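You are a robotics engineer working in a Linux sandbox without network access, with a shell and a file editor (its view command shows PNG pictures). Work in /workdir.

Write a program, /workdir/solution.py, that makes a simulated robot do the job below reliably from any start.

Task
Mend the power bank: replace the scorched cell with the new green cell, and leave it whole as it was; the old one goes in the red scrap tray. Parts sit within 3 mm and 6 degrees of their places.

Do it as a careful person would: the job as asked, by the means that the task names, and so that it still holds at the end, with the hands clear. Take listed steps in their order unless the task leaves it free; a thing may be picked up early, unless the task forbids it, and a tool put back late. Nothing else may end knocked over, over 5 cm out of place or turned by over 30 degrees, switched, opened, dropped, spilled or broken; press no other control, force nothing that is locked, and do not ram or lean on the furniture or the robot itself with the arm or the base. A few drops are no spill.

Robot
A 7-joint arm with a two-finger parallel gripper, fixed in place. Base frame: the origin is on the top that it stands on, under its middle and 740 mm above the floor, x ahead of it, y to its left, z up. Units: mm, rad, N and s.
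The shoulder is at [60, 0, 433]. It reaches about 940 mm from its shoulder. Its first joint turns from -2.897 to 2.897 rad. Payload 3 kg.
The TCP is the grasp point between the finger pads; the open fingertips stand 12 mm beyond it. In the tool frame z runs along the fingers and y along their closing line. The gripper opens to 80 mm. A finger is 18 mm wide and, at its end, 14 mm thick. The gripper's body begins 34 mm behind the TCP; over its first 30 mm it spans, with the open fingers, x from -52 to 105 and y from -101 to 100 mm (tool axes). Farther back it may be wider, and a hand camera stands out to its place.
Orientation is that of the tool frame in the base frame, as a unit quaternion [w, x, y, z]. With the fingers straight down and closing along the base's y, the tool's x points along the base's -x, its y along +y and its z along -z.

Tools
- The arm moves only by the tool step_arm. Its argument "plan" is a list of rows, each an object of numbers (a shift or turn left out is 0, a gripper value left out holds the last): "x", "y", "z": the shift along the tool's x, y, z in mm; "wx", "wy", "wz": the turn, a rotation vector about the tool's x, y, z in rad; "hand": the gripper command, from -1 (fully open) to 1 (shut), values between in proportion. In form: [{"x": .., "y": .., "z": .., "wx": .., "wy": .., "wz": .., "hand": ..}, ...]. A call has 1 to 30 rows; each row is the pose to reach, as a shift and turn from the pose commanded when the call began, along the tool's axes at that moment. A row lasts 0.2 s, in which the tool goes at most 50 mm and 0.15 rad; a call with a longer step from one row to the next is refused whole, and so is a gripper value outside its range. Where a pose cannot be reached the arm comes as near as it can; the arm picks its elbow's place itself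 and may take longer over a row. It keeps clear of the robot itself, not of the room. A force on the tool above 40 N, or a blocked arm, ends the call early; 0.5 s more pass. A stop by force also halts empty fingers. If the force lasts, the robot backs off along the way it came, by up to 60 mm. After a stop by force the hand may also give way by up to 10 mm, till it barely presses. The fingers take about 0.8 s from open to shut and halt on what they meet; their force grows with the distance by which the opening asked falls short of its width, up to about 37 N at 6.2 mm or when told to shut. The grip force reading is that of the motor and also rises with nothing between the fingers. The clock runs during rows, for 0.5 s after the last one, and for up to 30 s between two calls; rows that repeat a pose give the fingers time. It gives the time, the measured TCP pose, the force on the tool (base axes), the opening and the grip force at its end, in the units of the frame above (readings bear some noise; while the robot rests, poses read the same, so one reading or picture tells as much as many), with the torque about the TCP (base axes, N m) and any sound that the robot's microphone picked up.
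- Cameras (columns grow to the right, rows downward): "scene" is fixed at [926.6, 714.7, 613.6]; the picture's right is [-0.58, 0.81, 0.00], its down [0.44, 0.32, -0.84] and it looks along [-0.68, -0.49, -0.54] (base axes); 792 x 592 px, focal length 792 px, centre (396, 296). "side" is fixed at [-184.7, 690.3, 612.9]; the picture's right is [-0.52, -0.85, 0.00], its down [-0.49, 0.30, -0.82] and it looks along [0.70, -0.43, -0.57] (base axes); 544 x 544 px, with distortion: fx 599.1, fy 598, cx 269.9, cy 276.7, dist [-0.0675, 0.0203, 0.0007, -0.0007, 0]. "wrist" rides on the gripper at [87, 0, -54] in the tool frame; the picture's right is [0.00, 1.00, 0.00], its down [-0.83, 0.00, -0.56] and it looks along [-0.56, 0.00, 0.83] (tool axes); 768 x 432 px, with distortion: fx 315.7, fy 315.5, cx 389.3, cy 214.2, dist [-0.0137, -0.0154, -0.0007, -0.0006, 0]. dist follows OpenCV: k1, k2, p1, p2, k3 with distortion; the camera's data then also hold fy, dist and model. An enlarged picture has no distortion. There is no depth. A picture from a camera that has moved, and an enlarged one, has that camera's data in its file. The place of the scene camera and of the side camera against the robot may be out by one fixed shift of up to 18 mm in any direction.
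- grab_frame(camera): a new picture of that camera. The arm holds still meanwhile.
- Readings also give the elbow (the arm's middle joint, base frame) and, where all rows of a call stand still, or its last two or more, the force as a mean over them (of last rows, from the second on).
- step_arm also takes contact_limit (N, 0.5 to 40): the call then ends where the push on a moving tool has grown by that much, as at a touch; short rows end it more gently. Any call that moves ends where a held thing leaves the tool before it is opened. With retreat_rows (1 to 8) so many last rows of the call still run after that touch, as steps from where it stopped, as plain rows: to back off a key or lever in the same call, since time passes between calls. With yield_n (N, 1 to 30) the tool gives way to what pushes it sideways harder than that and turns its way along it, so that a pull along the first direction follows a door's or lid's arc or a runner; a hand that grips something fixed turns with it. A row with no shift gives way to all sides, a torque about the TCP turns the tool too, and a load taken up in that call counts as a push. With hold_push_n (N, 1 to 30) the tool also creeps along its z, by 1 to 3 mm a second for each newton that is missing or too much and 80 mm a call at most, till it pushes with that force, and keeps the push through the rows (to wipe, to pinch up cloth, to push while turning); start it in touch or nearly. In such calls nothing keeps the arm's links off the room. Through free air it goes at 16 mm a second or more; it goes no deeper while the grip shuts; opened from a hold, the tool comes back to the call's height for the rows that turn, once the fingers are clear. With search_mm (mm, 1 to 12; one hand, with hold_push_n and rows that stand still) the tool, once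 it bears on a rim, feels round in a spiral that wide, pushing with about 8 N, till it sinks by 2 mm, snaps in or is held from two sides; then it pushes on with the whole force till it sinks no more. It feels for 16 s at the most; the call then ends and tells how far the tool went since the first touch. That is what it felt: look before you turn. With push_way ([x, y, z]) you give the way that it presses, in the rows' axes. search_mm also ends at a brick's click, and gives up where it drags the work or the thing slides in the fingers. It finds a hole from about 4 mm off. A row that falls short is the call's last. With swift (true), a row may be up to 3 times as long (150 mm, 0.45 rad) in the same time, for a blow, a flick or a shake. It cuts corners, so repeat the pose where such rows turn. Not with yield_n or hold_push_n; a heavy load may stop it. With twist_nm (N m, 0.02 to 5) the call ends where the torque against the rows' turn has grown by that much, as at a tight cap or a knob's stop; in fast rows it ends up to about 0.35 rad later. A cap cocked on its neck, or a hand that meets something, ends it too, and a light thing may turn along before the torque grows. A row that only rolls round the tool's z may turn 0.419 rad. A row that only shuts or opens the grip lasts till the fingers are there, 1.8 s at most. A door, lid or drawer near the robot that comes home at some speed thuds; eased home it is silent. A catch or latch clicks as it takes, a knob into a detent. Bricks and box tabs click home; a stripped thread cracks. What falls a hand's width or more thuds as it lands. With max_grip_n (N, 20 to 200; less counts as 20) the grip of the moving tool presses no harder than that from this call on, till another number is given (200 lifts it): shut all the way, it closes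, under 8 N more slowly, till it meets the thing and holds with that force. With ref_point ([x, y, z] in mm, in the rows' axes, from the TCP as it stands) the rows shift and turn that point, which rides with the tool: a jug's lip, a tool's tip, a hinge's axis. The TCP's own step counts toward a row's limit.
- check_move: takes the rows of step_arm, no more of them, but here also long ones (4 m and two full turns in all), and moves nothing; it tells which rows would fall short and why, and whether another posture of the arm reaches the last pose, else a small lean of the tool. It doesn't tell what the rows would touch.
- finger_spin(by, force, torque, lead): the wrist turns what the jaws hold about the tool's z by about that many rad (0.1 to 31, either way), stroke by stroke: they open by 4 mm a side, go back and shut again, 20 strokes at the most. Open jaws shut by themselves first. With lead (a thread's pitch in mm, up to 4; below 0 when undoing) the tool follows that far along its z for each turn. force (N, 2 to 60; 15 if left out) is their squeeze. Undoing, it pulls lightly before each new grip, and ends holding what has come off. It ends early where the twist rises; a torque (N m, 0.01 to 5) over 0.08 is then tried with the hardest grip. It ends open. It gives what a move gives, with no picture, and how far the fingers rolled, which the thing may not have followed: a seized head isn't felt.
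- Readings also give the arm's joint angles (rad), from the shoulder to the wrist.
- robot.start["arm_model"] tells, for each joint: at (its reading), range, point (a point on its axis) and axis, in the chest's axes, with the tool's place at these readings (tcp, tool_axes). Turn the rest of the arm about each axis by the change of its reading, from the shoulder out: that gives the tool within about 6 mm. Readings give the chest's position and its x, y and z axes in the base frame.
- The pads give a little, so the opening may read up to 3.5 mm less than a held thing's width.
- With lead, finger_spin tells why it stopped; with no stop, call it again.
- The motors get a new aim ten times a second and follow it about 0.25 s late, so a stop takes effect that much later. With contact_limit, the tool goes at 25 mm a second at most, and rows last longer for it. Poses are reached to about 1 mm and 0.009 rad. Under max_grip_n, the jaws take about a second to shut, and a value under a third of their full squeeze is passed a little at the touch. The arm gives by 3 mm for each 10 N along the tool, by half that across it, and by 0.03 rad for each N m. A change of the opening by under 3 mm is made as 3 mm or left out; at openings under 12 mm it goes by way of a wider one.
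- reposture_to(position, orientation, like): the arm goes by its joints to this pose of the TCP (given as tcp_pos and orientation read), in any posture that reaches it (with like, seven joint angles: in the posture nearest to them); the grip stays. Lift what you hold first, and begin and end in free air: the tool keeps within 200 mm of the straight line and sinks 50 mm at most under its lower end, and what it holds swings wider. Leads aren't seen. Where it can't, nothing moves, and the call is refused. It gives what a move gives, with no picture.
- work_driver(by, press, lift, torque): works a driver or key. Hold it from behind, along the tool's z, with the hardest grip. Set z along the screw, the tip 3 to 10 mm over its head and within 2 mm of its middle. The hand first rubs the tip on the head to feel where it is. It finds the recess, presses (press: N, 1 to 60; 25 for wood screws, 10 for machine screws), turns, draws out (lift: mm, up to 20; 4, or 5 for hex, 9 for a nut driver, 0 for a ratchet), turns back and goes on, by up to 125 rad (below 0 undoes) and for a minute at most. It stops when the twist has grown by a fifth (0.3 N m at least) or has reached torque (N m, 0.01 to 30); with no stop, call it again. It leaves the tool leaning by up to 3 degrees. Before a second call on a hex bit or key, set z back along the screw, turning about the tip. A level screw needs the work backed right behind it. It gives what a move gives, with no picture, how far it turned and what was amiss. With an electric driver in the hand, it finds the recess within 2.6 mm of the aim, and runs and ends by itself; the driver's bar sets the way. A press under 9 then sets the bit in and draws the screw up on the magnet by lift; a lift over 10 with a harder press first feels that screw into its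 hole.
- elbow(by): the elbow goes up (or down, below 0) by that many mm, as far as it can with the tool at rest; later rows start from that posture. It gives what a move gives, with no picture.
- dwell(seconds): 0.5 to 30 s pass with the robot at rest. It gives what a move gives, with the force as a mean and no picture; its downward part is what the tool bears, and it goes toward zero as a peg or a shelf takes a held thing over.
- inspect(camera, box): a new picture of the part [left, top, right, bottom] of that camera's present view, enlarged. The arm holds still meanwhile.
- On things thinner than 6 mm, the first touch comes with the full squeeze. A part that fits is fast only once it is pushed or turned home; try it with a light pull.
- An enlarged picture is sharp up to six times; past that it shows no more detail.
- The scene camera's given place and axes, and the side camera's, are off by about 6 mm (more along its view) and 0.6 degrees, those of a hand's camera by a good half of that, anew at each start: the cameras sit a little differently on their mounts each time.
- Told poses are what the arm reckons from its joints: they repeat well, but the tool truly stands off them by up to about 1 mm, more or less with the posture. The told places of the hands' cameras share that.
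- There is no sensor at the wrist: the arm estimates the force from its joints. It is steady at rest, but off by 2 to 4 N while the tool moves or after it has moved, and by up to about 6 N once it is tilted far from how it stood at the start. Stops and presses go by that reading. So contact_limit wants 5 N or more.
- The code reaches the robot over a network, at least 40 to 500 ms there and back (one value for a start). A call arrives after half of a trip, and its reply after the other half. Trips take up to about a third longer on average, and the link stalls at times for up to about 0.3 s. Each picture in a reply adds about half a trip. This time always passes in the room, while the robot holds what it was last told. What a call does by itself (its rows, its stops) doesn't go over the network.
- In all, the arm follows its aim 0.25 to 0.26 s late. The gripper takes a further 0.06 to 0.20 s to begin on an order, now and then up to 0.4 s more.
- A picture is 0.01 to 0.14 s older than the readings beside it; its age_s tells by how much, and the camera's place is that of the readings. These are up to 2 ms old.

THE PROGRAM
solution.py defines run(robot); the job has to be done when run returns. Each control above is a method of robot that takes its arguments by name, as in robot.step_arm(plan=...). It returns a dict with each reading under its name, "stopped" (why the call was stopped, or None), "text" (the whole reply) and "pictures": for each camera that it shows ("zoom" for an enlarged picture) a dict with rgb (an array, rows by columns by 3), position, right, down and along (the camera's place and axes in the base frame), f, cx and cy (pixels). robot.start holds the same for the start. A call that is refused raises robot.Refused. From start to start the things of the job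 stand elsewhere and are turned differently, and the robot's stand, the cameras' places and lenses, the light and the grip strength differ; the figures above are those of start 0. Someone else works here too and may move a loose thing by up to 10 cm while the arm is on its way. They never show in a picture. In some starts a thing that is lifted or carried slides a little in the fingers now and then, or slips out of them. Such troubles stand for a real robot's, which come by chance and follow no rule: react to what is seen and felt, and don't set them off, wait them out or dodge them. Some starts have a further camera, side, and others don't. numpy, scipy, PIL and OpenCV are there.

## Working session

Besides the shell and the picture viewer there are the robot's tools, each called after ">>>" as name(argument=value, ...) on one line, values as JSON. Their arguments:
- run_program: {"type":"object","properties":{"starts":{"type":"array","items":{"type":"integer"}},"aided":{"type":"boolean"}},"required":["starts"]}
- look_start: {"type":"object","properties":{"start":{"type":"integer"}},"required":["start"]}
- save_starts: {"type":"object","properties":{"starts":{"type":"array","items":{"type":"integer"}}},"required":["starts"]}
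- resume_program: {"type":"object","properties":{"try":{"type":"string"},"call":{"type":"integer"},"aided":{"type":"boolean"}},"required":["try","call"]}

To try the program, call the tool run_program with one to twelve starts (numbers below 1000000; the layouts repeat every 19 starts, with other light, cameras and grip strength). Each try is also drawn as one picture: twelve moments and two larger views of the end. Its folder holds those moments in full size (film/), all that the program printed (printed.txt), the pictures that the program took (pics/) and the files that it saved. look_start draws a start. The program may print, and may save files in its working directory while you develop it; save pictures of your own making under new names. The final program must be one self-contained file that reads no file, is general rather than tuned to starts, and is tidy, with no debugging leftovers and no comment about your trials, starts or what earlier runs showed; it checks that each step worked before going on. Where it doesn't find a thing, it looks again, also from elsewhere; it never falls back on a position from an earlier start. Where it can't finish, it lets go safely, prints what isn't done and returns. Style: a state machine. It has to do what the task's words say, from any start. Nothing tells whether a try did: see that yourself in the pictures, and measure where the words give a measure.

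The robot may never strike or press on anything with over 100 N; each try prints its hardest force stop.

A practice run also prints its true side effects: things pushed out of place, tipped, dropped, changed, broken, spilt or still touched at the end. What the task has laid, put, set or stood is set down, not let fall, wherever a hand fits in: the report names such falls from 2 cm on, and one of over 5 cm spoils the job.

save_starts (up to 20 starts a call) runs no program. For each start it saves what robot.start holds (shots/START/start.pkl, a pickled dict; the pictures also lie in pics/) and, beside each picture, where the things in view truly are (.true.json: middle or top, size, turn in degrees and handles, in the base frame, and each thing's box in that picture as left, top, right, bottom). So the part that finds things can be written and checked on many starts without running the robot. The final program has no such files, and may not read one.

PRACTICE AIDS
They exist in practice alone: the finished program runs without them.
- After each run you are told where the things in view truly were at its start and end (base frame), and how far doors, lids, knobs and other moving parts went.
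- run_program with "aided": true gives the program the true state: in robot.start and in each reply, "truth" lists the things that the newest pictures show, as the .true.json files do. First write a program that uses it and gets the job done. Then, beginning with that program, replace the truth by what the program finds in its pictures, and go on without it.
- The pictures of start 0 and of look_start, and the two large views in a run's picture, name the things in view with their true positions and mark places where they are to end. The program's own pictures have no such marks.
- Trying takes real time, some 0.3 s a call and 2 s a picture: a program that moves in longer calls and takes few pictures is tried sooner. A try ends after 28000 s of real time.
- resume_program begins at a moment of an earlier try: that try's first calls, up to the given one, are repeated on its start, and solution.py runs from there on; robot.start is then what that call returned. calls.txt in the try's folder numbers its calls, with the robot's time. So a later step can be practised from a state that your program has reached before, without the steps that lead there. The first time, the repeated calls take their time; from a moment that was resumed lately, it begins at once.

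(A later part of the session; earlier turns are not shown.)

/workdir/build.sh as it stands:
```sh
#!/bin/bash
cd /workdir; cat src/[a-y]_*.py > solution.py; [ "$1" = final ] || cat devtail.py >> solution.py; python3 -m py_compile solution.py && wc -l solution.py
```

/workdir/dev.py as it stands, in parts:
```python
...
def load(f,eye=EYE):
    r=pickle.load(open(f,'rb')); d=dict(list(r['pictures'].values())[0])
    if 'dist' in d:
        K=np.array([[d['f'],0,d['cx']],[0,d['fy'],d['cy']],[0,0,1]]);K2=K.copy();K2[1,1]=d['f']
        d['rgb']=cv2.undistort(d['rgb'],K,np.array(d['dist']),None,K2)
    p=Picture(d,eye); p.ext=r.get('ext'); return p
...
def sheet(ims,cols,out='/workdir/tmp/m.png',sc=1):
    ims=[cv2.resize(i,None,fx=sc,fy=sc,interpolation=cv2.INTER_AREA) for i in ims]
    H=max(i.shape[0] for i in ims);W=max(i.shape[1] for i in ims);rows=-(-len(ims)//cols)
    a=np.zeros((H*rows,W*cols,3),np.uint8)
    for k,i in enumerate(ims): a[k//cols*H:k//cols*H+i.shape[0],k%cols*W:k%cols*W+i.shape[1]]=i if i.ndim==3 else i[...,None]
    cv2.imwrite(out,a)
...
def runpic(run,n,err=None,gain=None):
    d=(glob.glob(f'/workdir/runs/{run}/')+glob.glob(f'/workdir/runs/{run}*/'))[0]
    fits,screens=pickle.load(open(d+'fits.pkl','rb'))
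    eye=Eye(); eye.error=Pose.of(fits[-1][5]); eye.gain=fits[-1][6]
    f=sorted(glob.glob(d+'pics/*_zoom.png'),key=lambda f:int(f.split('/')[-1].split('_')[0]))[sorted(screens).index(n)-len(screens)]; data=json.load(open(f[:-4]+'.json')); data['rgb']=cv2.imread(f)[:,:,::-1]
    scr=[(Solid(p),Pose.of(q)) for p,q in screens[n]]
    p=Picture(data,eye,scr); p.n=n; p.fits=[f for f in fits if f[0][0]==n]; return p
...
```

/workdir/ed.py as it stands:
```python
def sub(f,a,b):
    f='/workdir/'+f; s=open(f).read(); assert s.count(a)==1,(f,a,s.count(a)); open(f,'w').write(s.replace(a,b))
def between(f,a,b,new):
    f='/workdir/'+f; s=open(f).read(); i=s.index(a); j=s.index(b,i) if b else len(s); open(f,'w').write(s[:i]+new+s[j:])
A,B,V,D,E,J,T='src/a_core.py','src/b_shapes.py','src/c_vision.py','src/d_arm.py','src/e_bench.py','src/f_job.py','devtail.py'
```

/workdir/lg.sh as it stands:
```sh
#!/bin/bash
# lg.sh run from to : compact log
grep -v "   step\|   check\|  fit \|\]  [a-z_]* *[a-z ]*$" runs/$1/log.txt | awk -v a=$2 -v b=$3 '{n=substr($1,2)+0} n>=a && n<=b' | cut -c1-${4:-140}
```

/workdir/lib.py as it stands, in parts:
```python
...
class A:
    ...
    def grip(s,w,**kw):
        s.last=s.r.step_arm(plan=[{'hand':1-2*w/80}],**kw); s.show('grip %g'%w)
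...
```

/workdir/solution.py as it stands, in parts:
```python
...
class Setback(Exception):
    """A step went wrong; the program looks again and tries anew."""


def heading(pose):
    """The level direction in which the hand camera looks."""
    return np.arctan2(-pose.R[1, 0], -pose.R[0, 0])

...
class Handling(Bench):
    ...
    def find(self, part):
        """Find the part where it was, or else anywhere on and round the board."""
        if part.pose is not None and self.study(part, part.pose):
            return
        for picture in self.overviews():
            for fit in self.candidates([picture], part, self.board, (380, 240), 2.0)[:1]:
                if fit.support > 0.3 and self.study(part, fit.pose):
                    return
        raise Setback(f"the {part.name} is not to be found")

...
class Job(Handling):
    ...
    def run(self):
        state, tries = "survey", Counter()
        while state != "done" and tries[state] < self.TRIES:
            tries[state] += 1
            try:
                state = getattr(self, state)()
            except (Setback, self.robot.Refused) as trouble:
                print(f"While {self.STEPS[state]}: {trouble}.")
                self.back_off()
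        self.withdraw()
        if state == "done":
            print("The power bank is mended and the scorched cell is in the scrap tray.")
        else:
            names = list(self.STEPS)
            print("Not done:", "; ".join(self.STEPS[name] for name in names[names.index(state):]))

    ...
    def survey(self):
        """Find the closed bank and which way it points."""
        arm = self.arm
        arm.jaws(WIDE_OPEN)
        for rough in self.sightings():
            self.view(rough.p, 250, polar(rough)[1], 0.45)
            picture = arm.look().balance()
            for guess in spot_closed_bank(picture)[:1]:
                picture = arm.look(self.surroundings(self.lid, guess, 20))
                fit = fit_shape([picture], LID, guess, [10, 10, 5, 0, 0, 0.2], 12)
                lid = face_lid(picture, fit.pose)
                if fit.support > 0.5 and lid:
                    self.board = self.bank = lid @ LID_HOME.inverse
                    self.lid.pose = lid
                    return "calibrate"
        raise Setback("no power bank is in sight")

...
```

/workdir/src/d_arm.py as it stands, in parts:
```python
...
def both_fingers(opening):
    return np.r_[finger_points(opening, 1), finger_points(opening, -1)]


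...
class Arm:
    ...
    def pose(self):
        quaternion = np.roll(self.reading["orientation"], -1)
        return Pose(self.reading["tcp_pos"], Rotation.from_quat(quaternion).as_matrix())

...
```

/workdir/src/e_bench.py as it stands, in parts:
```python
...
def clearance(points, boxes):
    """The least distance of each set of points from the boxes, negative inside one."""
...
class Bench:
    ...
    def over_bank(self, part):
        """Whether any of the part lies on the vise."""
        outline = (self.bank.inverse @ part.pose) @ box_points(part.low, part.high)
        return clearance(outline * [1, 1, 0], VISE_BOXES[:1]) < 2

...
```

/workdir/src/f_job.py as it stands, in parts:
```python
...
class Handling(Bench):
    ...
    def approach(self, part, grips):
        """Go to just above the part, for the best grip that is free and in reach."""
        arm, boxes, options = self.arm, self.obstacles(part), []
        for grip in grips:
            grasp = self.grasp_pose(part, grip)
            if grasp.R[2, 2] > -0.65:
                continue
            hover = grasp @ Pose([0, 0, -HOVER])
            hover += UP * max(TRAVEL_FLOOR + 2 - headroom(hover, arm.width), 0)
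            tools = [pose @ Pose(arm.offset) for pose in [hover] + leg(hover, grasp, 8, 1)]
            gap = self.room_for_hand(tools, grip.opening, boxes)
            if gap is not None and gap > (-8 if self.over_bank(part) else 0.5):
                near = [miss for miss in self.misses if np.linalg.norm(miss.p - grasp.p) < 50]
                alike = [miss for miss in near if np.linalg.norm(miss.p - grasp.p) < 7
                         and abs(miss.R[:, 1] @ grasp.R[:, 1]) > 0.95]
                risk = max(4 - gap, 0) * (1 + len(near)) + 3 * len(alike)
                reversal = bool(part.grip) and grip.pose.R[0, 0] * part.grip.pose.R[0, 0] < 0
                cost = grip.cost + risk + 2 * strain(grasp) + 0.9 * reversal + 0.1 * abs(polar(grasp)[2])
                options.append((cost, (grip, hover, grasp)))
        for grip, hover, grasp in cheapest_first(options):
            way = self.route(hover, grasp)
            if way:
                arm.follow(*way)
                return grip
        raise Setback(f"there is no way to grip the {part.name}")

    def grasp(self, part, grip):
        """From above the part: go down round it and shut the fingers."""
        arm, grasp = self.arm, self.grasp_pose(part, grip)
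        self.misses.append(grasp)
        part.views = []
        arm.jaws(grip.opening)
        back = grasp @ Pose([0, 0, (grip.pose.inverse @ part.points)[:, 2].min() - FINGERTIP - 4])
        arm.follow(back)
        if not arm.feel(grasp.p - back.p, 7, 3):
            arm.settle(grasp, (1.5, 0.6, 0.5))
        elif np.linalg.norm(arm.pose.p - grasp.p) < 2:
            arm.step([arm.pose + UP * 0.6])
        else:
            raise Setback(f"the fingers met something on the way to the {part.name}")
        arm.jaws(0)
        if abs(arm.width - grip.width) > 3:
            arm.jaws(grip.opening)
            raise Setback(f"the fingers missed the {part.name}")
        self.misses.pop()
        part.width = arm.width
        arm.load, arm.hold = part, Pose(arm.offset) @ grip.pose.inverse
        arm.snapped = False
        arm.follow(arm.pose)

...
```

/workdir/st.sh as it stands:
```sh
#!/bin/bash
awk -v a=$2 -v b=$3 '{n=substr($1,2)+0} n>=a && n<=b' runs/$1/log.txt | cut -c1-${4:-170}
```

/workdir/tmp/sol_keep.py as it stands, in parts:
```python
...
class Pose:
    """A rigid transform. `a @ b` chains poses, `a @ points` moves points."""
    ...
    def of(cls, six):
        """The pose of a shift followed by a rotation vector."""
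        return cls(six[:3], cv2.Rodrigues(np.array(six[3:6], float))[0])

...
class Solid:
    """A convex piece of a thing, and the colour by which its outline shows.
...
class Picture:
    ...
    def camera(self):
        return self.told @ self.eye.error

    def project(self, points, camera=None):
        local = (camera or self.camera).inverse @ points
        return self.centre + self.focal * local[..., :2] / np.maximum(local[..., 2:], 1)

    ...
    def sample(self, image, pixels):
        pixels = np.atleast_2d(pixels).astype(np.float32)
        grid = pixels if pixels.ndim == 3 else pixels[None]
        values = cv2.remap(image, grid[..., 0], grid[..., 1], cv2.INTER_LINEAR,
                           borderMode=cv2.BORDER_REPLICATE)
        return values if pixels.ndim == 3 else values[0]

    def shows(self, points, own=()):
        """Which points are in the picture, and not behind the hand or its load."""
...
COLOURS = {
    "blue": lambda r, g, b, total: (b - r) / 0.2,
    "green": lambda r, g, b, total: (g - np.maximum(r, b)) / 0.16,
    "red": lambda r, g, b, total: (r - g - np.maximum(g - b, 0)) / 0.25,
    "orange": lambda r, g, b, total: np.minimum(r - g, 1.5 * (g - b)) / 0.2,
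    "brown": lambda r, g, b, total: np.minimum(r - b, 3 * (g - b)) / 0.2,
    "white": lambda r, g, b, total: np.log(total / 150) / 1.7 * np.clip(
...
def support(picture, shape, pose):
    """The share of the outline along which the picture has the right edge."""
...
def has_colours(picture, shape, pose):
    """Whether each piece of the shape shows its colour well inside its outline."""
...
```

```bash
cd /workdir && cat dev.py mock.py | head -90; ./st.sh 033_start13 109 138 120 | grep "fit\|study"; 
```

```text
import pickle,sys,glob,json
from scipy.optimize import least_squares
exec(''.join(open(f).read() for f in sorted(glob.glob('/workdir/src/[a-y]_*.py'))))
np.set_printoptions(suppress=True,precision=3,linewidth=160)
EYE=Eye(); EYE.gain=np.array([.9136,1,1.105]); EYE.error=Pose.of([-1.008,2.18,-2.19,.0001,.0068,-.0058])
def load(f,eye=EYE):
    r=pickle.load(open(f,'rb')); d=dict(list(r['pictures'].values())[0])
    if 'dist' in d:
        K=np.array([[d['f'],0,d['cx']],[0,d['fy'],d['cy']],[0,0,1]]);K2=K.copy();K2[1,1]=d['f']
        d['rgb']=cv2.undistort(d['rgb'],K,np.array(d['dist']),None,K2)
    p=Picture(d,eye); p.ext=r.get('ext'); return p
def draw(p,shape,pose,im=None,sc=1):
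    if im is None: im=cv2.resize(np.clip(p.raw,0,255).astype(np.uint8)[:,:,::-1],None,fx=sc,fy=sc,interpolation=cv2.INTER_CUBIC).copy()
    for e in find_edges(p,shape,pose,1.5):
        uv=p.project(pose@e.points); err=((uv-e.pixels)*e.normals).sum(1)/e.scale
        for u,f,er in zip(uv,e.found,err):
            cv2.circle(im,tuple(int(round((x+.5)*sc-.5)) for x in u),1,(0,255,0) if f and abs(er)<.3 else (0,255,255) if f and abs(er)<.6 else (255,0,255),-1)
    return im
def sheet(ims,cols,out='/workdir/tmp/m.png',sc=1):
    ims=[cv2.resize(i,None,fx=sc,fy=sc,interpolation=cv2.INTER_AREA) for i in ims]
    H=max(i.shape[0] for i in ims);W=max(i.shape[1] for i in ims);rows=-(-len(ims)//cols)
    a=np.zeros((H*rows,W*cols,3),np.uint8)
    for k,i in enumerate(ims): a[k//cols*H:k//cols*H+i.shape[0],k%cols*W:k%cols*W+i.shape[1]]=i if i.ndim==3 else i[...,None]
    cv2.imwrite(out,a)
def shapefit(pics,make,par,pose,freedom,it=4,reach=(3,2,1,1)):
    """fit shape parameters + pose"""
    par=np.array(par,float); p0=par.copy(); free=np.flatnonzero(freedom)
    for w in reach:
        sh=make(par); E=[e for p in pics for e in find_edges(p,sh,pose,w)]
        # attach each edge point to its solid's support function
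        def res(v):
            six=np.zeros(6); six[free]=v[:len(free)]; P=pose@Pose.of(six); s=make(v[len(free):]); out=[]
            for e,k in zip(E,K):
                uv=e.picture.project(P@s[k].points)
                out.append((((uv@e.normals.T).max(0)-(e.pixels*e.normals).sum(1))/e.scale)[e.found])
            return np.r_[np.concatenate(out),(v[len(free):]-p0)*.05]
        K=[sh.index(s) for p in pics for s,_,_ in outline(p,sh,pose)]
        s=least_squares(res,np.r_[np.zeros(len(free)),par],loss='cauchy',f_scale=w/5,diff_step=None,x_scale='jac',max_nfev=15)
        six=np.zeros(6); six[free]=s.x[:len(free)]; pose=pose@Pose.of(six); par=s.x[len(free):]
    return par,pose,np.median(np.abs(s.fun))
def runpic(run,n,err=None,gain=None):
    d=(glob.glob(f'/workdir/runs/{run}/')+glob.glob(f'/workdir/runs/{run}*/'))[0]
    fits,screens=pickle.load(open(d+'fits.pkl','rb'))
    eye=Eye(); eye.error=Pose.of(fits[-1][5]); eye.gain=fits[-1][6]
    f=sorted(glob.glob(d+'pics/*_zoom.png'),key=lambda f:int(f.split('/')[-1].split('_')[0]))[sorted(screens).index(n)-len(screens)]; data=json.load(open(f[:-4]+'.json')); data['rgb']=cv2.imread(f)[:,:,::-1]
    scr=[(Solid(p),Pose.of(q)) for p,q in screens[n]]
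    p=Picture(data,eye,scr); p.n=n; p.fits=[f for f in fits if f[0][0]==n]; return p
def showfits(run,ns,cols=3,sc=.66):
    ims=[]
    for n in ns:
        p=runpic(run,n); p.screens=p.screens[:2]
        if p.fits:
            f=max(p.fits,key=lambda f:f[4]); im=draw(p,[Solid(*a) for a in f[1]],Pose.of(f[2]))
        else: im=np.clip(p.raw,0,255).astype(np.uint8)[:,:,::-1].copy()
        cv2.putText(im,str(n),(5,25),0,.9,(0,255,255),2); ims.append(im)
    sheet(ims,cols,sc=sc)
exec(open('/workdir/dev.py').read())
import re
class FakeRobot:
    class Refused(Exception): pass
    def __init__(s): s.start=pickle.load(open(sorted(glob.glob('/workdir/shots/*/start.pkl'))[0],'rb'))
    def check_move(s,plan): return {'text':'ok'}
def mock(run):
    j=Job(FakeRobot())
    cal=[l for l in open(f'/workdir/runs/{run}/log.txt') if ' cal ' in l][-1]
    v=[float(x) for x in re.findall(r'-?\d+\.?\d*(?:e-?\d+)?',cal.split('cal')[1])]
    j.board=j.bank=flat(*v[6:9],np.radians(v[9]))
    j.old.home=j.new.home=SEATS[0]; j.old.pose=j.bank@SEATS[0]
    j.tray.pose=j.board@flat(-185,85,6); j.lid.pose=j.board@flat(168,24,33); j.new.pose=j.board@flat(-200,-70,15.2)
    return j
def eul(p,*a): return Pose(p,Rotation.from_euler('xyz',a,degrees=True).as_matrix())
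def six(j,p):
    p=j.board.inverse@p; return np.r_[p.p,np.degrees(Rotation.from_matrix(p.R).as_euler('xyz'))].round(1)
[109]   fit red [109] [-185.08, 84.77, 5.46, -0.4, -0.42, 0.01] sup 0.99
[109]  study scorched cell
[112]   fit brown [112] [-44.74, 48.33, 71.24, -15.63, 0.05, -0.22] sup 0.00
[116]   fit brown [113, 116] [-112.05, -19.98, 2.73, -0.01, -2.5, -89.37] sup 0.33
[116]   fit brown [113, 116] [-112.06, -20.81, 2.63, -0.17, 3.11, -90.76] sup 0.29
[116]   fit brown [113, 116] [-111.74, -19.68, 3.49, -1.59, -14.81, -84.63] sup 0.46
[116]   fit brown [113, 116] [-111.27, -29.94, 4.92, 0.15, -6.68, 87.46] sup 0.36
[116]   fit brown [113, 116] [-111.29, -29.97, 4.86, -0.31, -6.55, 87.52] sup 0.36
[116]   fit brown [113, 116] [-111.26, -29.92, 4.94, 0.61, -6.77, 87.45] sup 0.36
[116]   fit brown [113, 116] [-112.28, -8.64, 1.99, -0.01, -1.95, -89.35] sup 0.22
[116]   fit brown [113, 116] [-112.14, -6.17, 2.43, -0.0, 0.09, -89.94] sup 0.19
[116]   fit brown [113, 116] [-112.3, -8.76, 1.89, -0.13, -2.37, -89.26] sup 0.22
[116]   fit brown [113, 116] [-163.52, 82.24, 41.01, -0.02, 9.14, 89.77] sup 0.07
[116]   fit brown [113, 116] [-168.2, 82.34, 35.28, -0.42, 16.44, 88.72] sup 0.13
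[116]   fit brown [113, 116] [-164.29, 82.0, 43.6, 0.96, -22.29, 87.41] sup 0.06
[116]   fit brown [113, 116] [-165.41, 88.63, 20.33, 0.33, -4.41, 81.61] sup 0.22
[116]   fit brown [113, 116] [-161.74, 88.41, 25.31, -2.06, 12.18, 82.69] sup 0.15
[116]   fit brown [113, 116] [-165.33, 93.02, 10.63, -0.64, -18.01, 92.02] sup 0.17
[119]   fit brown [119] [-105.78, -19.45, -11.95, 0.08, -9.79, -90.9] sup 0.80
[119]   fit brown [119] [-105.87, -18.67, -10.77, 0.74, 26.76, -88.15] sup 0.72
[119]   fit brown [119] [-105.9, -19.73, -9.97, 0.3, -11.32, -91.1] sup 0.79
[119]   fit brown [119] [-105.62, -35.21, 2.41, -1.86, 21.98, 90.44] sup 0.48
[119]   fit brown [119] [-105.7, -32.52, 4.26, -4.28, 31.14, 90.16] sup 0.51
[119]   fit brown [119] [-105.59, -41.63, 7.98, 1.67, -11.01, 93.78] sup 0.36
[119]   fit brown [119] [-226.69, 78.05, 39.61, 0.37, 10.26, 94.1] sup 0.50
[119]   fit brown [119] [-226.07, 77.46, 41.2, 1.19, 11.06, 94.42] sup 0.49
[119]   fit brown [119] [-226.92, 75.56, 39.0, 1.17, -11.02, 85.66] sup 0.48
[119]   fit brown [119] [-106.29, -4.01, -4.58, -1.78, 24.88, -88.05] sup 0.43
[119]   fit brown [119] [-106.41, -8.65, -3.22, -3.3, 32.24, -87.45] sup 0.46
[119]   fit brown [119] [-107.2, -7.79, 10.9, 2.15, -17.91, -86.61] sup 0.32
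[119]   fit brown [119] [-105.23, -48.68, 62.24, 0.0, 1.03, 100.33] sup 0.12
[119]   fit brown [119] [-106.43, -49.22, 63.55, -3.76, 25.59, 90.35] sup 0.17
[119]   fit brown [119] [-104.85, -48.74, 62.49, -1.32, -21.09, 103.76] sup 0.11
[119]  study scorched cell
[122]   fit brown [122] [-226.77, 73.38, 38.5, 0.23, 15.79, 93.5] sup 0.31
[126]   fit brown [123, 126] [-234.05, 86.39, 25.99, -0.1, 9.41, -91.12] sup 0.37
[126]   fit brown [123, 126] [-233.97, 86.29, 26.81, -0.37, 11.37, -91.28] sup 0.30
[126]   fit brown [123, 126] [-233.8, 87.28, 28.8, 0.04, 0.14, -90.17] sup 0.43
[126]   fit brown [123, 126] [-136.63, 84.86, 27.9, -0.0, -0.37, 90.14] sup 0.40
[126]   fit brown [123, 126] [-136.63, 85.0, 27.92, 0.01, -0.24, 90.11] sup 0.43
[126]   fit brown [123, 126] [-136.63, 84.9, 27.9, -0.01, -0.37, 90.14] sup 0.41
[126]   fit brown [123, 126] [-95.33, -26.35, -0.37, 0.43, 8.36, -84.02] sup 0.00
[126]   fit brown [123, 126] [-97.56, -25.98, 2.72, 3.11, 14.29, -79.43] sup 0.00
[126]   fit brown [123, 126] [-93.46, -26.27, -3.0, 0.27, -2.04, -91.34] sup 0.00
[126]   fit brown [123, 126] [-210.05, 111.67, 26.64, -0.12, 6.5, 178.03] sup 0.40
[126]   fit brown [123, 126] [-210.19, 112.27, 24.74, -0.75, 9.5, 177.13] sup 0.40
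[126]   fit brown [123, 126] [-208.88, 111.87, 26.03, -0.04, -0.62, -179.71] sup 0.39
[126]   fit brown [123, 126] [-93.3, -35.95, -3.24, 0.0, -0.06, 90.04] sup 0.00
[126]   fit brown [123, 126] [-97.46, -38.32, 2.61, -3.89, 16.64, 77.77] sup 0.00
[126]   fit brown [123, 126] [-93.45, -44.38, -2.99, -0.26, -2.01, 91.39] sup 0.00
[129]   fit brown [129] [-107.23, -22.59, 15.4, -0.31, -7.01, -84.95] sup 0.39
[129]   fit brown [129] [-109.3, -23.4, 15.65, -0.37, 18.2, -91.12] sup 0.14
[129]   fit brown [129] [-110.98, -22.14, 14.45, -3.22, -22.8, -81.2] sup 0.35
[129]   fit brown [129] [-107.14, -32.65, 15.58, 0.3, 6.91, 95.0] sup 0.37
[129]   fit brown [129] [-107.23, -32.61, 15.45, 1.52, 8.38, 96.16] sup 0.37
[129]   fit brown [129] [-109.08, -32.19, 15.68, -1.37, -5.67, 96.1] sup 0.23
[129]   fit brown [129] [-218.34, 79.13, 37.32, 0.19, 4.28, 95.09] sup 0.52
[129]   fit brown [129] [-216.99, 80.75, 38.43, 3.27, 10.3, 102.38] sup 0.48
[129]   fit brown [129] [-222.42, 77.41, 34.83, 0.68, -5.77, 86.99] sup 0.47
[129]   fit brown [129] [-99.28, -15.21, 25.98, -0.29, 6.46, -95.05] sup 0.36
[129]   fit brown [129] [-99.06, -15.12, 26.26, -1.6, 8.36, -96.48] sup 0.36
[129]   fit brown [129] [-100.44, -15.25, 26.63, 1.77, -1.01, -99.53] sup 0.20
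[129]   fit brown [129] [-197.21, 103.55, 42.13, -0.01, -0.33, -176.97] sup 0.33
[129]   fit brown [129] [-197.27, 104.42, 40.95, -2.8, 19.41, 171.7] sup 0.49
[129]   fit brown [129] [-200.54, 104.5, 41.88, -2.26, -14.12, -172.34] sup 0.28
[129]  study scorched cell
[132]   fit brown [132] [-218.69, 82.0, 40.26, 0.44, 4.12, 98.51] sup 0.26
[136]   fit brown [133, 136] [-105.27, -15.59, 13.45, 0.0, 0.11, -89.89] sup 0.35
[136]   fit brown [133, 136] [-105.28, -15.59, 13.47, 0.01, 0.17, -89.87] sup 0.35
[136]   fit brown [133, 136] [-105.25, -19.39, 13.41, 0.01, -0.08, -89.99] sup 0.27
[136]   fit brown [133, 136] [-234.07, 85.11, 26.82, 0.0, -0.35, -90.16] sup 0.49
[136]   fit brown [133, 136] [-234.07, 85.06, 26.82, -0.04, -0.39, -90.14] sup 0.49
[136]   fit brown [133, 136] [-234.09, 86.27, 26.77, 0.01, -0.72, -89.98] sup 0.48
[136]   fit brown [133, 136] [-136.94, 83.46, 28.89, -0.0, -0.38, 90.12] sup 0.38
[136]   fit brown [133, 136] [-136.94, 83.45, 28.89, 0.01, -0.3, 90.1] sup 0.40
[136]   fit brown [133, 136] [-136.94, 83.45, 28.88, -0.01, -0.42, 90.13] sup 0.39
[136]   fit brown [133, 136] [-105.23, -30.08, 13.39, -0.0, -0.23, 90.14] sup 0.41
[136]   fit brown [133, 136] [-105.23, -30.08, 13.39, 0.01, -0.18, 90.13] sup 0.41
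[136]   fit brown [133, 136] [-105.2, -36.56, 13.34, -0.02, -0.32, 90.16] sup 0.39
```

```bash
cd /workdir && cat > tmp/col.py <<'EOF'
exec(open('/workdir/dev.py').read())
import re
for run in sorted(glob.glob('/workdir/runs/027*'))+sorted(glob.glob('/workdir/runs/033*')):
    run=run.split('/')[-1]
    fits,screens=pickle.load(open(f'/workdir/runs/{run}/fits.pkl','rb'))
    out=[]
    for col,minsup in (('brown',.6),('red',.9),('orange',.85)):
        c=[f for f in fits if f[1][0][1]==col and f[4]>minsup and len(f[0])==1]
        res=[]
        for f in c[:2]:
            p=runpic(run,f[0][0]); S=Solid(*f[1][0]); pose=Pose.of(f[2])
            rng=np.random.default_rng(0); w=rng.dirichlet(np.ones(3),400); idx=rng.integers(len(S.points),size=(400,3))
            pts=pose@((S.points[idx]*w[...,None]).sum(1)*.8+.2*S.points.mean(0))
            pts=pts[p.shows(pts,[s for s,_ in p.screens[2:]])]
            if len(pts)<20: continue
            rgb=p.sample(p.rgb,p.project(pts)); t=rgb.sum(1)+40; r,g,b=(rgb/t[:,None]).T
            res.append(f"rg {np.percentile(r-g,[25,75]).round(2)} gb {np.percentile(g-b,[25,75]).round(2)}")
        out.append(col+' '+(res[-1] if res else ''))
    print(run,*out,sep=' | ')
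EOF
python3 tmp/col.py
```

```text
027_start1 | brown rg [0.01 0.11] gb [0.01 0.04] | red rg [0.3  0.34] gb [0.03 0.05] | orange rg [0.2  0.21] gb [0.13 0.16]
027_start12 | brown rg [0.01 0.1 ] gb [0.02 0.05] | red rg [0.3  0.32] gb [0.04 0.05] | orange rg [0.2  0.21] gb [0.13 0.16]
027_start15 | brown rg [0.01 0.11] gb [0.02 0.04] | red rg [0.25 0.29] gb [0.03 0.04] | orange rg [0.2  0.21] gb [0.14 0.16]
027_start16 | brown rg [0.01 0.12] gb [0.02 0.06] | red rg [0.32 0.35] gb [0.04 0.05] | orange rg [0.21 0.23] gb [0.15 0.17]
027_start17 | brown rg [0.02 0.12] gb [0.02 0.06] | red rg [0.28 0.32] gb [0.04 0.05] | orange rg [0.21 0.22] gb [0.15 0.16]
027_start18 | brown rg [0.01 0.09] gb [0.02 0.04] | red rg [0.3  0.35] gb [0.04 0.05] | orange rg [0.21 0.22] gb [0.15 0.17]
027_start3 | brown rg [0.02 0.12] gb [0.02 0.04] | red rg [0.3  0.32] gb [0.04 0.05] | orange rg [0.2  0.21] gb [0.14 0.15]
027_start4 | brown rg [0.02 0.12] gb [0.03 0.06] | red rg [0.31 0.34] gb [0.04 0.06] | orange rg [0.2  0.22] gb [0.14 0.16]
027_start6 | brown rg [0.01 0.1 ] gb [0.02 0.05] | red rg [0.29 0.32] gb [0.03 0.05] | orange rg [0.2  0.21] gb [0.13 0.15]
027_start7 | brown rg [0.02 0.12] gb [0.02 0.05] | red rg [0.26 0.29] gb [0.03 0.04] | orange rg [0.2  0.22] gb [0.14 0.16]
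027_start8 | brown rg [0.01 0.11] gb [0.02 0.06] | red rg [0.31 0.33] gb [0.04 0.05] | orange rg [0.2  0.22] gb [0.15 0.17]
027_start9 | brown rg [-0.    0.08] gb [-0.01  0.02] | red rg [0.18 0.25] gb [0.01 0.03] | orange rg [0.2  0.21] gb [0.13 0.15]
033_start0 | brown rg [0.02 0.09] gb [0.01 0.11] | red rg [0.29 0.33] gb [0.04 0.04] | orange rg [0.2  0.22] gb [0.14 0.17]
033_start10 | brown rg [0.02 0.11] gb [0.02 0.05] | red rg [0.28 0.3 ] gb [0.03 0.04] | orange rg [0.21 0.22] gb [0.14 0.16]
033_start11 | brown rg [0.01 0.11] gb [0.01 0.05] | red rg [0.3  0.33] gb [0.03 0.05] | orange rg [0.2  0.22] gb [0.13 0.16]
033_start13 | brown rg [0.21 0.22] gb [0.19 0.2 ] | red rg [0.31 0.34] gb [0.04 0.05] | orange rg [0.2  0.22] gb [0.15 0.18]
033_start14 | brown rg [0.03 0.09] gb [0.04 0.11] | red rg [0.25 0.28] gb [0.03 0.03] | orange rg [0.19 0.21] gb [0.12 0.16]
033_start16 | brown rg [0.22 0.23] gb [0.16 0.18] | red rg [0.31 0.33] gb [0.04 0.04] | orange rg [0.21 0.23] gb [0.15 0.17]
033_start2 | brown rg [0.03 0.09] gb [0.02 0.1 ] | red rg [0.27 0.31] gb [0.03 0.04] | orange rg [0.2  0.22] gb [0.14 0.16]
033_start5 | brown rg [0.02 0.09] gb [0.01 0.1 ] | red rg [0.27 0.3 ] gb [0.03 0.04] | orange rg [0.2  0.21] gb [0.14 0.16]
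```

```bash
cd /workdir && cat > tmp/col2.py <<'EOF'
exec(open('/workdir/dev.py').read())
old=COLOURS['brown']
new=lambda r,g,b,total: np.minimum(np.minimum(r - b, 3 * (g - b)) / 0.2, (0.21 - r + g) / 0.06)
for run in sorted(glob.glob('/workdir/runs/027*'))[:6]+sorted(glob.glob('/workdir/runs/033*')):
    run=run.split('/')[-1]
    fits,screens=pickle.load(open(f'/workdir/runs/{run}/fits.pkl','rb'))
    best={}
    for f in fits:
        if f[1][0][1]=='brown' and f[4]>.45 and f[4]>best.get(f[0][0],[0]*5)[4]: best[f[0][0]]=f
    out=[]
    for n,f in list(best.items())[:7]:
        r=[]
        for m in (old,new):
            COLOURS['brown']=m
            p=runpic(run,n); p.screens=p.screens[:2]; sh=[Solid(*a) for a in f[1]]
            r.append('%.2f%s'%(support(p,sh,Pose.of(f[2])),'+' if has_colours(p,sh,Pose.of(f[2])) else '-'))
        out.append(f'{n}:'+'/'.join(r))
    print(run,*out)
EOF
python3 tmp/col2.py
```

```text
027_start1 103:0.72-/0.72- 106:0.47+/0.46+
027_start12 103:0.76+/0.76+ 106:0.56+/0.54+
027_start15 103:0.73+/0.73+ 106:0.56+/0.56+
027_start16 105:0.77+/0.76+ 108:0.52+/0.51+
027_start17 103:0.75+/0.75+ 106:0.61+/0.62+
027_start18 104:0.75+/0.75+ 107:0.54+/0.54+
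033_start0 103:0.80+/0.79+ 113:0.78+/0.74+ 119:0.53+/0.53+ 128:0.71+/0.71+ 131:0.80+/0.53+
033_start10 110:0.86+/0.86+ 128:0.81+/0.81+ 131:0.57+/0.56+
033_start11 105:0.73+/0.73+ 108:0.57+/0.54+
033_start13 103:0.79+/0.79+ 113:0.46-/0.46- 119:0.80-/0.80- 129:0.52+/0.34- 133:0.54+/0.16- 139:0.47+/0.09- 153:0.59+/0.17-
033_start14 104:0.67-/0.67- 114:0.84+/0.85+ 132:0.72-/0.72- 135:0.68-/0.69-
033_start16 103:0.79+/0.77+ 113:0.72-/0.72- 119:0.78-/0.78- 129:0.62+/0.35- 140:1.00-/1.00- 154:0.75-/0.75- 174:0.78-/0.78-
033_start2 103:0.79+/0.79+ 113:0.73-/0.76- 119:0.72+/0.73+ 128:0.66-/0.63- 131:0.76-/0.81-
033_start5 104:0.75+/0.75+ 114:0.80+/0.75+ 120:0.65+/0.65+ 129:0.72-/0.68- 132:0.81-/0.85-
```

```bash
cd /workdir && ./lg.sh 033_start2 104 135 | head -20; ./st.sh 033_start2 109 120 110 | grep "fit" | sort -k12 -r | awk '$NF>0.55' | head -12; python3 - <<'EOF'
exec(open('/workdir/dev.py').read())
ims=[]
for run,ns in [('033_start2',[113,119,128]),('033_start14',[104,114,132]),('033_start5',[114,129,132])]:
    for n in ns:
        p=runpic(run,n); f=max(p.fits,key=lambda f:f[4]); c=p.project(Pose.of(f[2]).p); im=np.clip(p.raw,0,255).astype(np.uint8)[:,:,::-1]
        s=45*p.focal/np.linalg.norm(p.camera.p-Pose.of(f[2]).p)
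        M=np.array([[120/s,0,120-c[0]*120/s],[0,120/s,120-c[1]*120/s]]); ims.append(cv2.warpAffine(im,M,(240,240)))
sheet(ims,5)
EOF
```

```text
[105] DROP scorched cell row 6 of 13
[105] SETBACK the scorched cell has left the fingers
[106] SCRAP_OLD_CELL
[109]    TRUTH {'scorched cell': ([341.0, 343.0, 15.0], -180.0, 13)}
[109]   found scrap tray [-184.85, 85.01, 6.0, 0.0, 0.0, 0.03]
[109]   tray_is_filled -> False
[116]   found scorched cell [-83.62, 63.16, 15.22, 0.0, 0.0, 0.3]
[118]   grip [-9.    0.    7.    3.14  0.    0.  ] [17.   32.    0.25]
[128]    TRUTH {'scorched cell': ([341.0, 341.0, 52.0], -180.0, 22)}
[128]   hold [8.07 1.05 9.01] [   0.      0.94 -179.5 ]
[131]    TRUTH {'scorched cell': ([241.0, 365.0, 53.0], -179.0, 18)}
[131]   hold [9.09 1.31 9.73] [  0.     2.07 179.81]
[131]   carry -> True [-184.85, 85.01, 19.2, 0.0, 0.0, 0.03]
[116]   fit brown [113, 116] [-104.43, -38.37, 0.01, -1.09, -16.43, 93.51] sup 0.73
[116]   fit brown [113, 116] [-105.61, -31.78, 6.07, -0.01, -1.79, 90.74] sup 0.72
[116]   fit brown [113, 116] [-105.75, -31.95, 6.85, 0.07, -0.62, 90.43] sup 0.67
[116]   fit brown [113, 116] [-83.62, 63.16, 14.12, 0.05, 0.33, 0.31] sup 0.66
[116]   fit brown [113, 116] [-83.62, 63.16, 14.12, 0.0, 0.3, 0.3] sup 0.66
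[116]   fit brown [113, 116] [-83.62, 63.16, 14.11, -0.05, 0.25, 0.29] sup 0.66
[116]   fit brown [113, 116] [-105.72, -21.48, 6.22, 0.01, 1.95, -89.22] sup 0.63
[109]   fit red [109] [-184.85, 85.01, 5.64, 0.31, -0.1, 0.03] sup 0.99
[119]   fit brown [119] [-83.49, 62.86, 15.22, 0.0, 0.0, 0.26] sup 0.72
```

View /workdir/tmp/m.png

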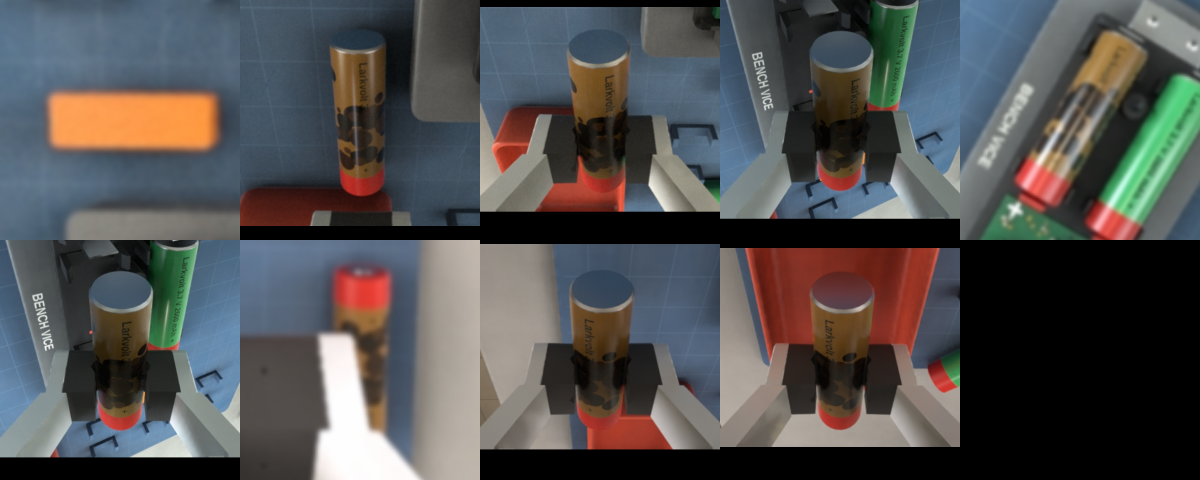

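```bash
cd /workdir && python3 - <<'EOF'
import glob,re,collections,numpy as np
D=collections.defaultdict(list)
for f in sorted(glob.glob('runs/02[1-9]*/log.txt')+glob.glob('runs/03*/log.txt')):
    L=open(f).read().split('\n'); w=None
    for i,l in enumerate(L):
        m=re.search(r'  grip \[.*?\] \[\s*(\S+)',l)
        if m: w=float(m[1])
        if re.search(r'\]  measure_hold',l) and w:
            s=[x for x in L[max(0,i-3):i] if '   step' in x]
            if s: D[w].append(float(re.search(r' w (\S+)',s[-1])[1]))
for w,v in D.items(): print(w,len(v),np.percentile(v,[0,1,50,99,100]))
EOF
```

```text
58.6 202 [58.3 58.3 58.5 58.7 58.7]
47.0 208 [46.7 46.7 47.2 47.4 47.4]
17.0 185 [16.6 16.6 17.  19.8 19.8]
14.5 2 [15. 15. 15. 15. 15.]
64.0 8 [64.1   64.114 64.3   64.4   64.4  ]
```

```bash
cd /workdir && python3 - <<'EOF'
exec(open('ed.py').read())
sub(V,'''    "brown": lambda r, g, b, total: np.minimum(r - b, 3 * (g - b)) / 0.2,''','''    "brown": lambda r, g, b, total: np.min([r - b, 3 * (g - b), 0.7 - 3.3 * (r - g)], 0) / 0.2,''')
sub(J,'''        if abs(arm.width - grip.width) > 3:''','''        if abs(arm.width - grip.width) > 2:''')
sub(J,'''            if gap is not None and gap > (-8 if self.over_bank(part) else 0.5):
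''','''            closing = np.concatenate([tools[-1] @ both_fingers(opening)
                                      for opening in np.linspace(grip.width + 2, grip.opening, 4)])
            if gap is not None and (gap > -8 if self.over_bank(part)
                                    else gap > 0.5 and clearance(closing, boxes) > 0):
''')
EOF
grep -n "TRIES" src/f_job.py
```

```text
319:    TRIES = 14
327:        while state != "done" and tries[state] < self.TRIES:
```

```bash
cd /workdir && python3 - <<'EOF'
exec(open('ed.py').read())
sub(D,'''    """A step went wrong; the program looks again and tries anew."""
''','''    """A step went wrong; the program looks again and tries anew."""


class Missing(Setback):
    """A search of the whole bench was in vain."""
''')
sub(J,'''raise Setback(f"the {part.name} is not to be found")''','''raise Missing(f"the {part.name} is not to be found")''')
sub(J,'''raise Setback("no power bank is in sight")''','''raise Missing("no power bank is in sight")''')
sub(J,'''    TRIES = 14
''','''    TRIES = 14                          # for each step
    SEARCHES = 5                        # vain ones, in all
''')
sub(J,'''        state, tries = "survey", Counter()
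        while state != "done" and tries[state] < self.TRIES:
''','''        state, tries, searches = "survey", Counter(), 0
        while state != "done" and tries[state] < self.TRIES and searches < self.SEARCHES:
''')
sub(J,'''                print(f"While {self.STEPS[state]}: {trouble}.")
''','''                print(f"While {self.STEPS[state]}: {trouble}.")
                searches += isinstance(trouble, Missing)
''')
EOF
./build.sh; cp solution.py tmp/sol_034.py
```

```text
1726 solution.py
```

>>> run_program(starts=[1000,1001,1002,1003,1004,1005,1006,1007,1008,1009,1010,1011])

```text
start 1000: the program ran to its end; ended at 284 s after 354 calls; force stops 0; side effects: none; picture: runs/034_start1000/film.png
truly, at the start (base frame, mm): green cell middle [187.0, 266.0, 15.0], turned -28.0 degrees; power bank lid middle [425.0, 280.0, 49.0], turned -180.0 degrees; red scrap tray top [240.0, 365.0, 10.0], turned -180.0 degrees; clamped power bank middle [425.0, 280.0, 29.0], turned -180.0 degrees; blue job board middle [425.0, 265.0, 9.0], turned -180.0 degrees; power bank leaflet middle [505.0, -23.0, 133.0], turned 175.0 degrees; scrap tray middle [240.0, 365.0, 19.0], turned -180.0 degrees
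truly, at the end (base frame, mm): green cell middle [441.0, 295.0, 45.0], turned 180.0 degrees; power bank lid middle [425.0, 280.0, 49.0], turned -180.0 degrees; scorched cell middle [241.0, 362.0, 19.0], turned -180.0 degrees; red scrap tray top [240.0, 365.0, 10.0], turned 180.0 degrees; clamped power bank middle [425.0, 280.0, 29.0], turned 180.0 degrees; blue job board middle [425.0, 265.0, 9.0], turned -180.0 degrees; scrap tray middle [240.0, 365.0, 19.0], turned 180.0 degrees; power bank leaflet middle [505.0, -23.0, 133.0], turned 175.0 degrees
While putting in the new cell: the new cell has to be gripped anew.
While putting the lid back: the lid is not where it was expected.
The power bank is mended and the scorched cell is in the scrap tray.

start 1001: the program ran to its end; ended at 300 s after 248 calls; force stops 0; side effects: none; picture: runs/034_start1001/film.png
truly, at the start (base frame, mm): green cell middle [259.0, 257.0, 15.0], turned -98.0 degrees; power bank lid middle [475.0, 280.0, 49.0], turned -180.0 degrees; red scrap tray top [290.0, 365.0, 10.0], turned -180.0 degrees; power bank leaflet middle [488.0, -27.0, 133.0], turned 174.0 degrees
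truly, at the end (base frame, mm): green cell middle [491.0, 296.0, 45.0], turned -180.0 degrees; power bank lid middle [475.0, 280.0, 49.0], turned -180.0 degrees; scorched cell middle [290.0, 366.0, 19.0], turned 180.0 degrees; red scrap tray top [290.0, 365.0, 10.0], turned 180.0 degrees; clamped power bank middle [475.0, 280.0, 29.0], turned 180.0 degrees; blue job board middle [475.0, 265.0, 9.0], turned 180.0 degrees; scrap tray middle [290.0, 365.0, 19.0], turned 180.0 degrees; power bank leaflet middle [488.0, -27.0, 133.0], turned 174.0 degrees
While putting in the new cell: the new cell is not where it was expected.
While putting in the new cell: the new cell has to be gripped anew.
The power bank is mended and the scorched cell is in the scrap tray.

start 1002: the program ran to its end; ended at 325 s after 273 calls; force stops 0; side effects: none; picture: runs/034_start1002/film.png
truly, at the start (base frame, mm): green cell middle [244.0, 615.0, 15.0], turned 120.0 degrees; power bank lid middle [230.0, 375.0, 49.0], turned 90.0 degrees; red scrap tray top [315.0, 560.0, 10.0], turned 90.0 degrees; clamped power bank middle [230.0, 375.0, 29.0], turned 90.0 degrees; blue job board middle [215.0, 375.0, 9.0], turned 90.0 degrees; scrap tray middle [315.0, 560.0, 19.0], turned 90.0 degrees
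truly, at the end (base frame, mm): green cell middle [246.0, 359.0, 45.0], turned 90.0 degrees; power bank lid middle [230.0, 375.0, 49.0], turned 90.0 degrees; scorched cell middle [313.0, 559.0, 19.0], turned 90.0 degrees; red scrap tray top [315.0, 560.0, 10.0], turned 90.0 degrees; clamped power bank middle [230.0, 375.0, 29.0], turned 90.0 degrees; blue job board middle [215.0, 375.0, 9.0], turned 90.0 degrees; scrap tray middle [315.0, 560.0, 19.0], turned 90.0 degrees; power bank leaflet middle [-64.0, 483.0, 133.0], turned 93.0 degrees
While putting the scorched cell in the scrap tray: the scorched cell is not where it was expected.
While putting the scorched cell in the scrap tray: the scorched cell is not where it was expected.
The power bank is mended and the scorched cell is in the scrap tray.

start 1003: the program ran to its end; ended at 254 s after 221 calls; force stops 0; side effects: none; picture: runs/034_start1003/film.png
truly, at the start (base frame, mm): green cell middle [250.0, 243.0, 17.0], turned -25.0 degrees; power bank lid middle [475.0, 280.0, 49.0], turned -180.0 degrees; red scrap tray top [290.0, 365.0, 10.0], turned -180.0 degrees; power bank leaflet middle [378.0, -24.0, 133.0], turned 174.0 degrees; clamped power bank middle [475.0, 280.0, 29.0], turned -180.0 degrees; blue job board middle [475.0, 265.0, 9.0], turned -180.0 degrees; scrap tray middle [290.0, 365.0, 19.0], turned -180.0 degrees
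truly, at the end (base frame, mm): green cell middle [490.0, 295.0, 45.0], turned 180.0 degrees; power bank lid middle [475.0, 280.0, 49.0], turned -180.0 degrees; scorched cell middle [287.0, 365.0, 19.0], turned -180.0 degrees; red scrap tray top [290.0, 365.0, 10.0], turned -180.0 degrees; clamped power bank middle [475.0, 280.0, 29.0], turned 180.0 degrees; blue job board middle [475.0, 265.0, 9.0], turned 180.0 degrees; scrap tray middle [290.0, 365.0, 19.0], turned -180.0 degrees; power bank leaflet middle [378.0, -24.0, 133.0], turned 174.0 degrees
The power bank is mended and the scorched cell is in the scrap tray.

start 1004: the program ran to its end; ended at 250 s after 215 calls; force stops 0; side effects: none; picture: runs/034_start1004/film.png
truly, at the start (base frame, mm): green cell middle [262.0, -6.0, 15.0], turned -122.0 degrees; power bank lid middle [463.0, -138.0, 49.0], turned 135.0 degrees; red scrap tray top [392.0, 53.0, 10.0], turned 135.0 degrees; clamped power bank middle [463.0, -138.0, 29.0], turned 135.0 degrees; scrap tray middle [392.0, 53.0, 19.0], turned 135.0 degrees; blue job board middle [453.0, -148.0, 9.0], turned 135.0 degrees; power bank leaflet middle [232.0, -331.0, 133.0], turned 136.0 degrees
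truly, at the end (base frame, mm): green cell middle [485.0, -138.0, 45.0], turned 135.0 degrees; power bank lid middle [463.0, -138.0, 49.0], turned 135.0 degrees; scorched cell middle [390.0, 51.0, 19.0], turned 135.0 degrees; red scrap tray top [392.0, 53.0, 10.0], turned 135.0 degrees; clamped power bank middle [463.0, -138.0, 29.0], turned 135.0 degrees; blue job board middle [453.0, -148.0, 9.0], turned 135.0 degrees; scrap tray middle [392.0, 53.0, 19.0], turned 135.0 degrees; power bank leaflet middle [232.0, -331.0, 133.0], turned 136.0 degrees
The power bank is mended and the scorched cell is in the scrap tray.

start 1005: the program ran to its end; ended at 295 s after 227 calls; force stops 0; side effects: none; picture: runs/034_start1005/film.png
truly, at the start (base frame, mm): green cell middle [203.0, 274.0, 15.0], turned -27.0 degrees; power bank lid middle [425.0, 280.0, 49.0], turned -180.0 degrees; red scrap tray top [240.0, 365.0, 10.0], turned -180.0 degrees; scrap tray middle [240.0, 365.0, 19.0], turned -180.0 degrees; clamped power bank middle [425.0, 280.0, 29.0], turned -180.0 degrees; blue job board middle [425.0, 265.0, 9.0], turned -180.0 degrees
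truly, at the end (base frame, mm): green cell middle [441.0, 296.0, 45.0], turned -180.0 degrees; power bank lid middle [425.0, 280.0, 49.0], turned 180.0 degrees; scorched cell middle [241.0, 362.0, 19.0], turned -180.0 degrees; red scrap tray top [240.0, 365.0, 10.0], turned -180.0 degrees; clamped power bank middle [425.0, 280.0, 29.0], turned 180.0 degrees; blue job board middle [425.0, 265.0, 9.0], turned -180.0 degrees; scrap tray middle [240.0, 365.0, 19.0], turned -180.0 degrees; power bank leaflet middle [421.0, -36.0, 133.0], turned -177.0 degrees
The power bank is mended and the scorched cell is in the scrap tray.

start 1006: the program ran to its end; ended at 299 s after 235 calls; force stops 0; side effects: none; picture: runs/034_start1006/film.png
truly, at the start (base frame, mm): green cell middle [479.0, 391.0, 15.0], turned -71.0 degrees; power bank lid middle [475.0, 280.0, 49.0], turned -180.0 degrees; red scrap tray top [290.0, 365.0, 10.0], turned -180.0 degrees; power bank leaflet middle [407.0, -38.0, 133.0], turned 178.0 degrees
truly, at the end (base frame, mm): green cell middle [492.0, 296.0, 45.0], turned -180.0 degrees; power bank lid middle [475.0, 280.0, 49.0], turned 180.0 degrees; scorched cell middle [291.0, 363.0, 19.0], turned -180.0 degrees; red scrap tray top [290.0, 365.0, 10.0], turned -180.0 degrees; clamped power bank middle [475.0, 280.0, 29.0], turned 180.0 degrees; blue job board middle [475.0, 265.0, 9.0], turned 180.0 degrees; scrap tray middle [290.0, 365.0, 19.0], turned -180.0 degrees; power bank leaflet middle [407.0, -38.0, 133.0], turned 178.0 degrees
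While putting in the new cell: the new cell has left the fingers.
The power bank is mended and the scorched cell is in the scrap tray.

start 1007: the simulator could not run this start; take another

start 1008: the program ran to its end; ended at 254 s after 212 calls; force stops 0; side effects: none; picture: runs/034_start1008/film.png
truly, at the start (base frame, mm): green cell middle [293.0, -49.0, 15.0], turned -162.0 degrees; power bank lid middle [499.0, -173.0, 49.0], turned 135.0 degrees; red scrap tray top [428.0, 18.0, 10.0], turned 135.0 degrees; clamped power bank middle [499.0, -173.0, 29.0], turned 135.0 degrees; blue job board middle [488.0, -184.0, 9.0], turned 135.0 degrees; power bank leaflet middle [329.0, -427.0, 133.0], turned 129.0 degrees; scrap tray middle [428.0, 18.0, 19.0], turned 135.0 degrees
truly, at the end (base frame, mm): green cell middle [520.0, -173.0, 45.0], turned 135.0 degrees; power bank lid middle [499.0, -173.0, 49.0], turned 135.0 degrees; scorched cell middle [430.0, 20.0, 19.0], turned 135.0 degrees; red scrap tray top [428.0, 18.0, 10.0], turned 135.0 degrees; clamped power bank middle [499.0, -173.0, 29.0], turned 135.0 degrees; blue job board middle [488.0, -184.0, 9.0], turned 135.0 degrees; scrap tray middle [428.0, 18.0, 19.0], turned 135.0 degrees; power bank leaflet middle [329.0, -427.0, 133.0], turned 129.0 degrees
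The power bank is mended and the scorched cell is in the scrap tray.

start 1009: the program ran to its end; ended at 266 s after 220 calls; force stops 0; side effects: none; picture: runs/034_start1009/film.png
truly, at the start (base frame, mm): green cell middle [214.0, 267.0, 15.0], turned -85.0 degrees; power bank lid middle [425.0, 280.0, 49.0], turned -180.0 degrees; red scrap tray top [240.0, 365.0, 10.0], turned -180.0 degrees; scrap tray middle [240.0, 365.0, 19.0], turned -180.0 degrees
truly, at the end (base frame, mm): green cell middle [441.0, 295.0, 45.0], turned -180.0 degrees; power bank lid middle [425.0, 280.0, 49.0], turned 180.0 degrees; scorched cell middle [240.0, 365.0, 19.0], turned -180.0 degrees; red scrap tray top [240.0, 365.0, 10.0], turned -180.0 degrees; clamped power bank middle [425.0, 280.0, 29.0], turned -180.0 degrees; blue job board middle [425.0, 265.0, 9.0], turned -180.0 degrees; scrap tray middle [240.0, 365.0, 19.0], turned -180.0 degrees; power bank leaflet middle [401.0, -27.0, 133.0], turned 172.0 degrees
The power bank is mended and the scorched cell is in the scrap tray.

start 1010: the program ran to its end; ended at 279 s after 237 calls; force stops 0; side effects: none; picture: runs/034_start1010/film.png
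truly, at the start (base frame, mm): green cell middle [580.0, 143.0, 15.0], turned 89.0 degrees; power bank lid middle [475.0, 180.0, 49.0], turned -180.0 degrees; red scrap tray top [290.0, 265.0, 10.0], turned -180.0 degrees; power bank leaflet middle [499.0, -126.0, 133.0], turned 174.0 degrees
truly, at the end (base frame, mm): green cell middle [491.0, 195.0, 45.0], turned -180.0 degrees; power bank lid middle [475.0, 180.0, 49.0], turned 180.0 degrees; scorched cell middle [289.0, 266.0, 19.0], turned 180.0 degrees; red scrap tray top [290.0, 265.0, 10.0], turned 180.0 degrees; clamped power bank middle [475.0, 180.0, 29.0], turned -180.0 degrees; blue job board middle [475.0, 165.0, 9.0], turned 180.0 degrees; scrap tray middle [290.0, 265.0, 19.0], turned 180.0 degrees; power bank leaflet middle [499.0, -126.0, 133.0], turned 174.0 degrees
While putting in the new cell: the new cell has to be gripped anew.
The power bank is mended and the scorched cell is in the scrap tray.

start 1011: the program ran to its end; ended at 286 s after 264 calls; force stops 0; side effects: none; picture: runs/034_start1011/film.png
truly, at the start (base frame, mm): green cell middle [303.0, -61.0, 15.0], turned 24.0 degrees; power bank lid middle [499.0, -173.0, 49.0], turned 135.0 degrees; red scrap tray top [428.0, 18.0, 10.0], turned 135.0 degrees; scrap tray middle [428.0, 18.0, 19.0], turned 135.0 degrees; clamped power bank middle [499.0, -173.0, 29.0], turned 135.0 degrees; blue job board middle [488.0, -184.0, 9.0], turned 135.0 degrees
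truly, at the end (base frame, mm): green cell middle [521.0, -174.0, 45.0], turned 135.0 degrees; power bank lid middle [499.0, -173.0, 49.0], turned 135.0 degrees; scorched cell middle [430.0, 19.0, 19.0], turned 135.0 degrees; red scrap tray top [428.0, 18.0, 10.0], turned 135.0 degrees; clamped power bank middle [499.0, -173.0, 29.0], turned 135.0 degrees; blue job board middle [488.0, -184.0, 9.0], turned 135.0 degrees; scrap tray middle [428.0, 18.0, 19.0], turned 135.0 degrees; power bank leaflet middle [279.0, -404.0, 133.0], turned 129.0 degrees
While putting in the new cell: the new cell has to be gripped anew.
The power bank is mended and the scorched cell is in the scrap tray.
```

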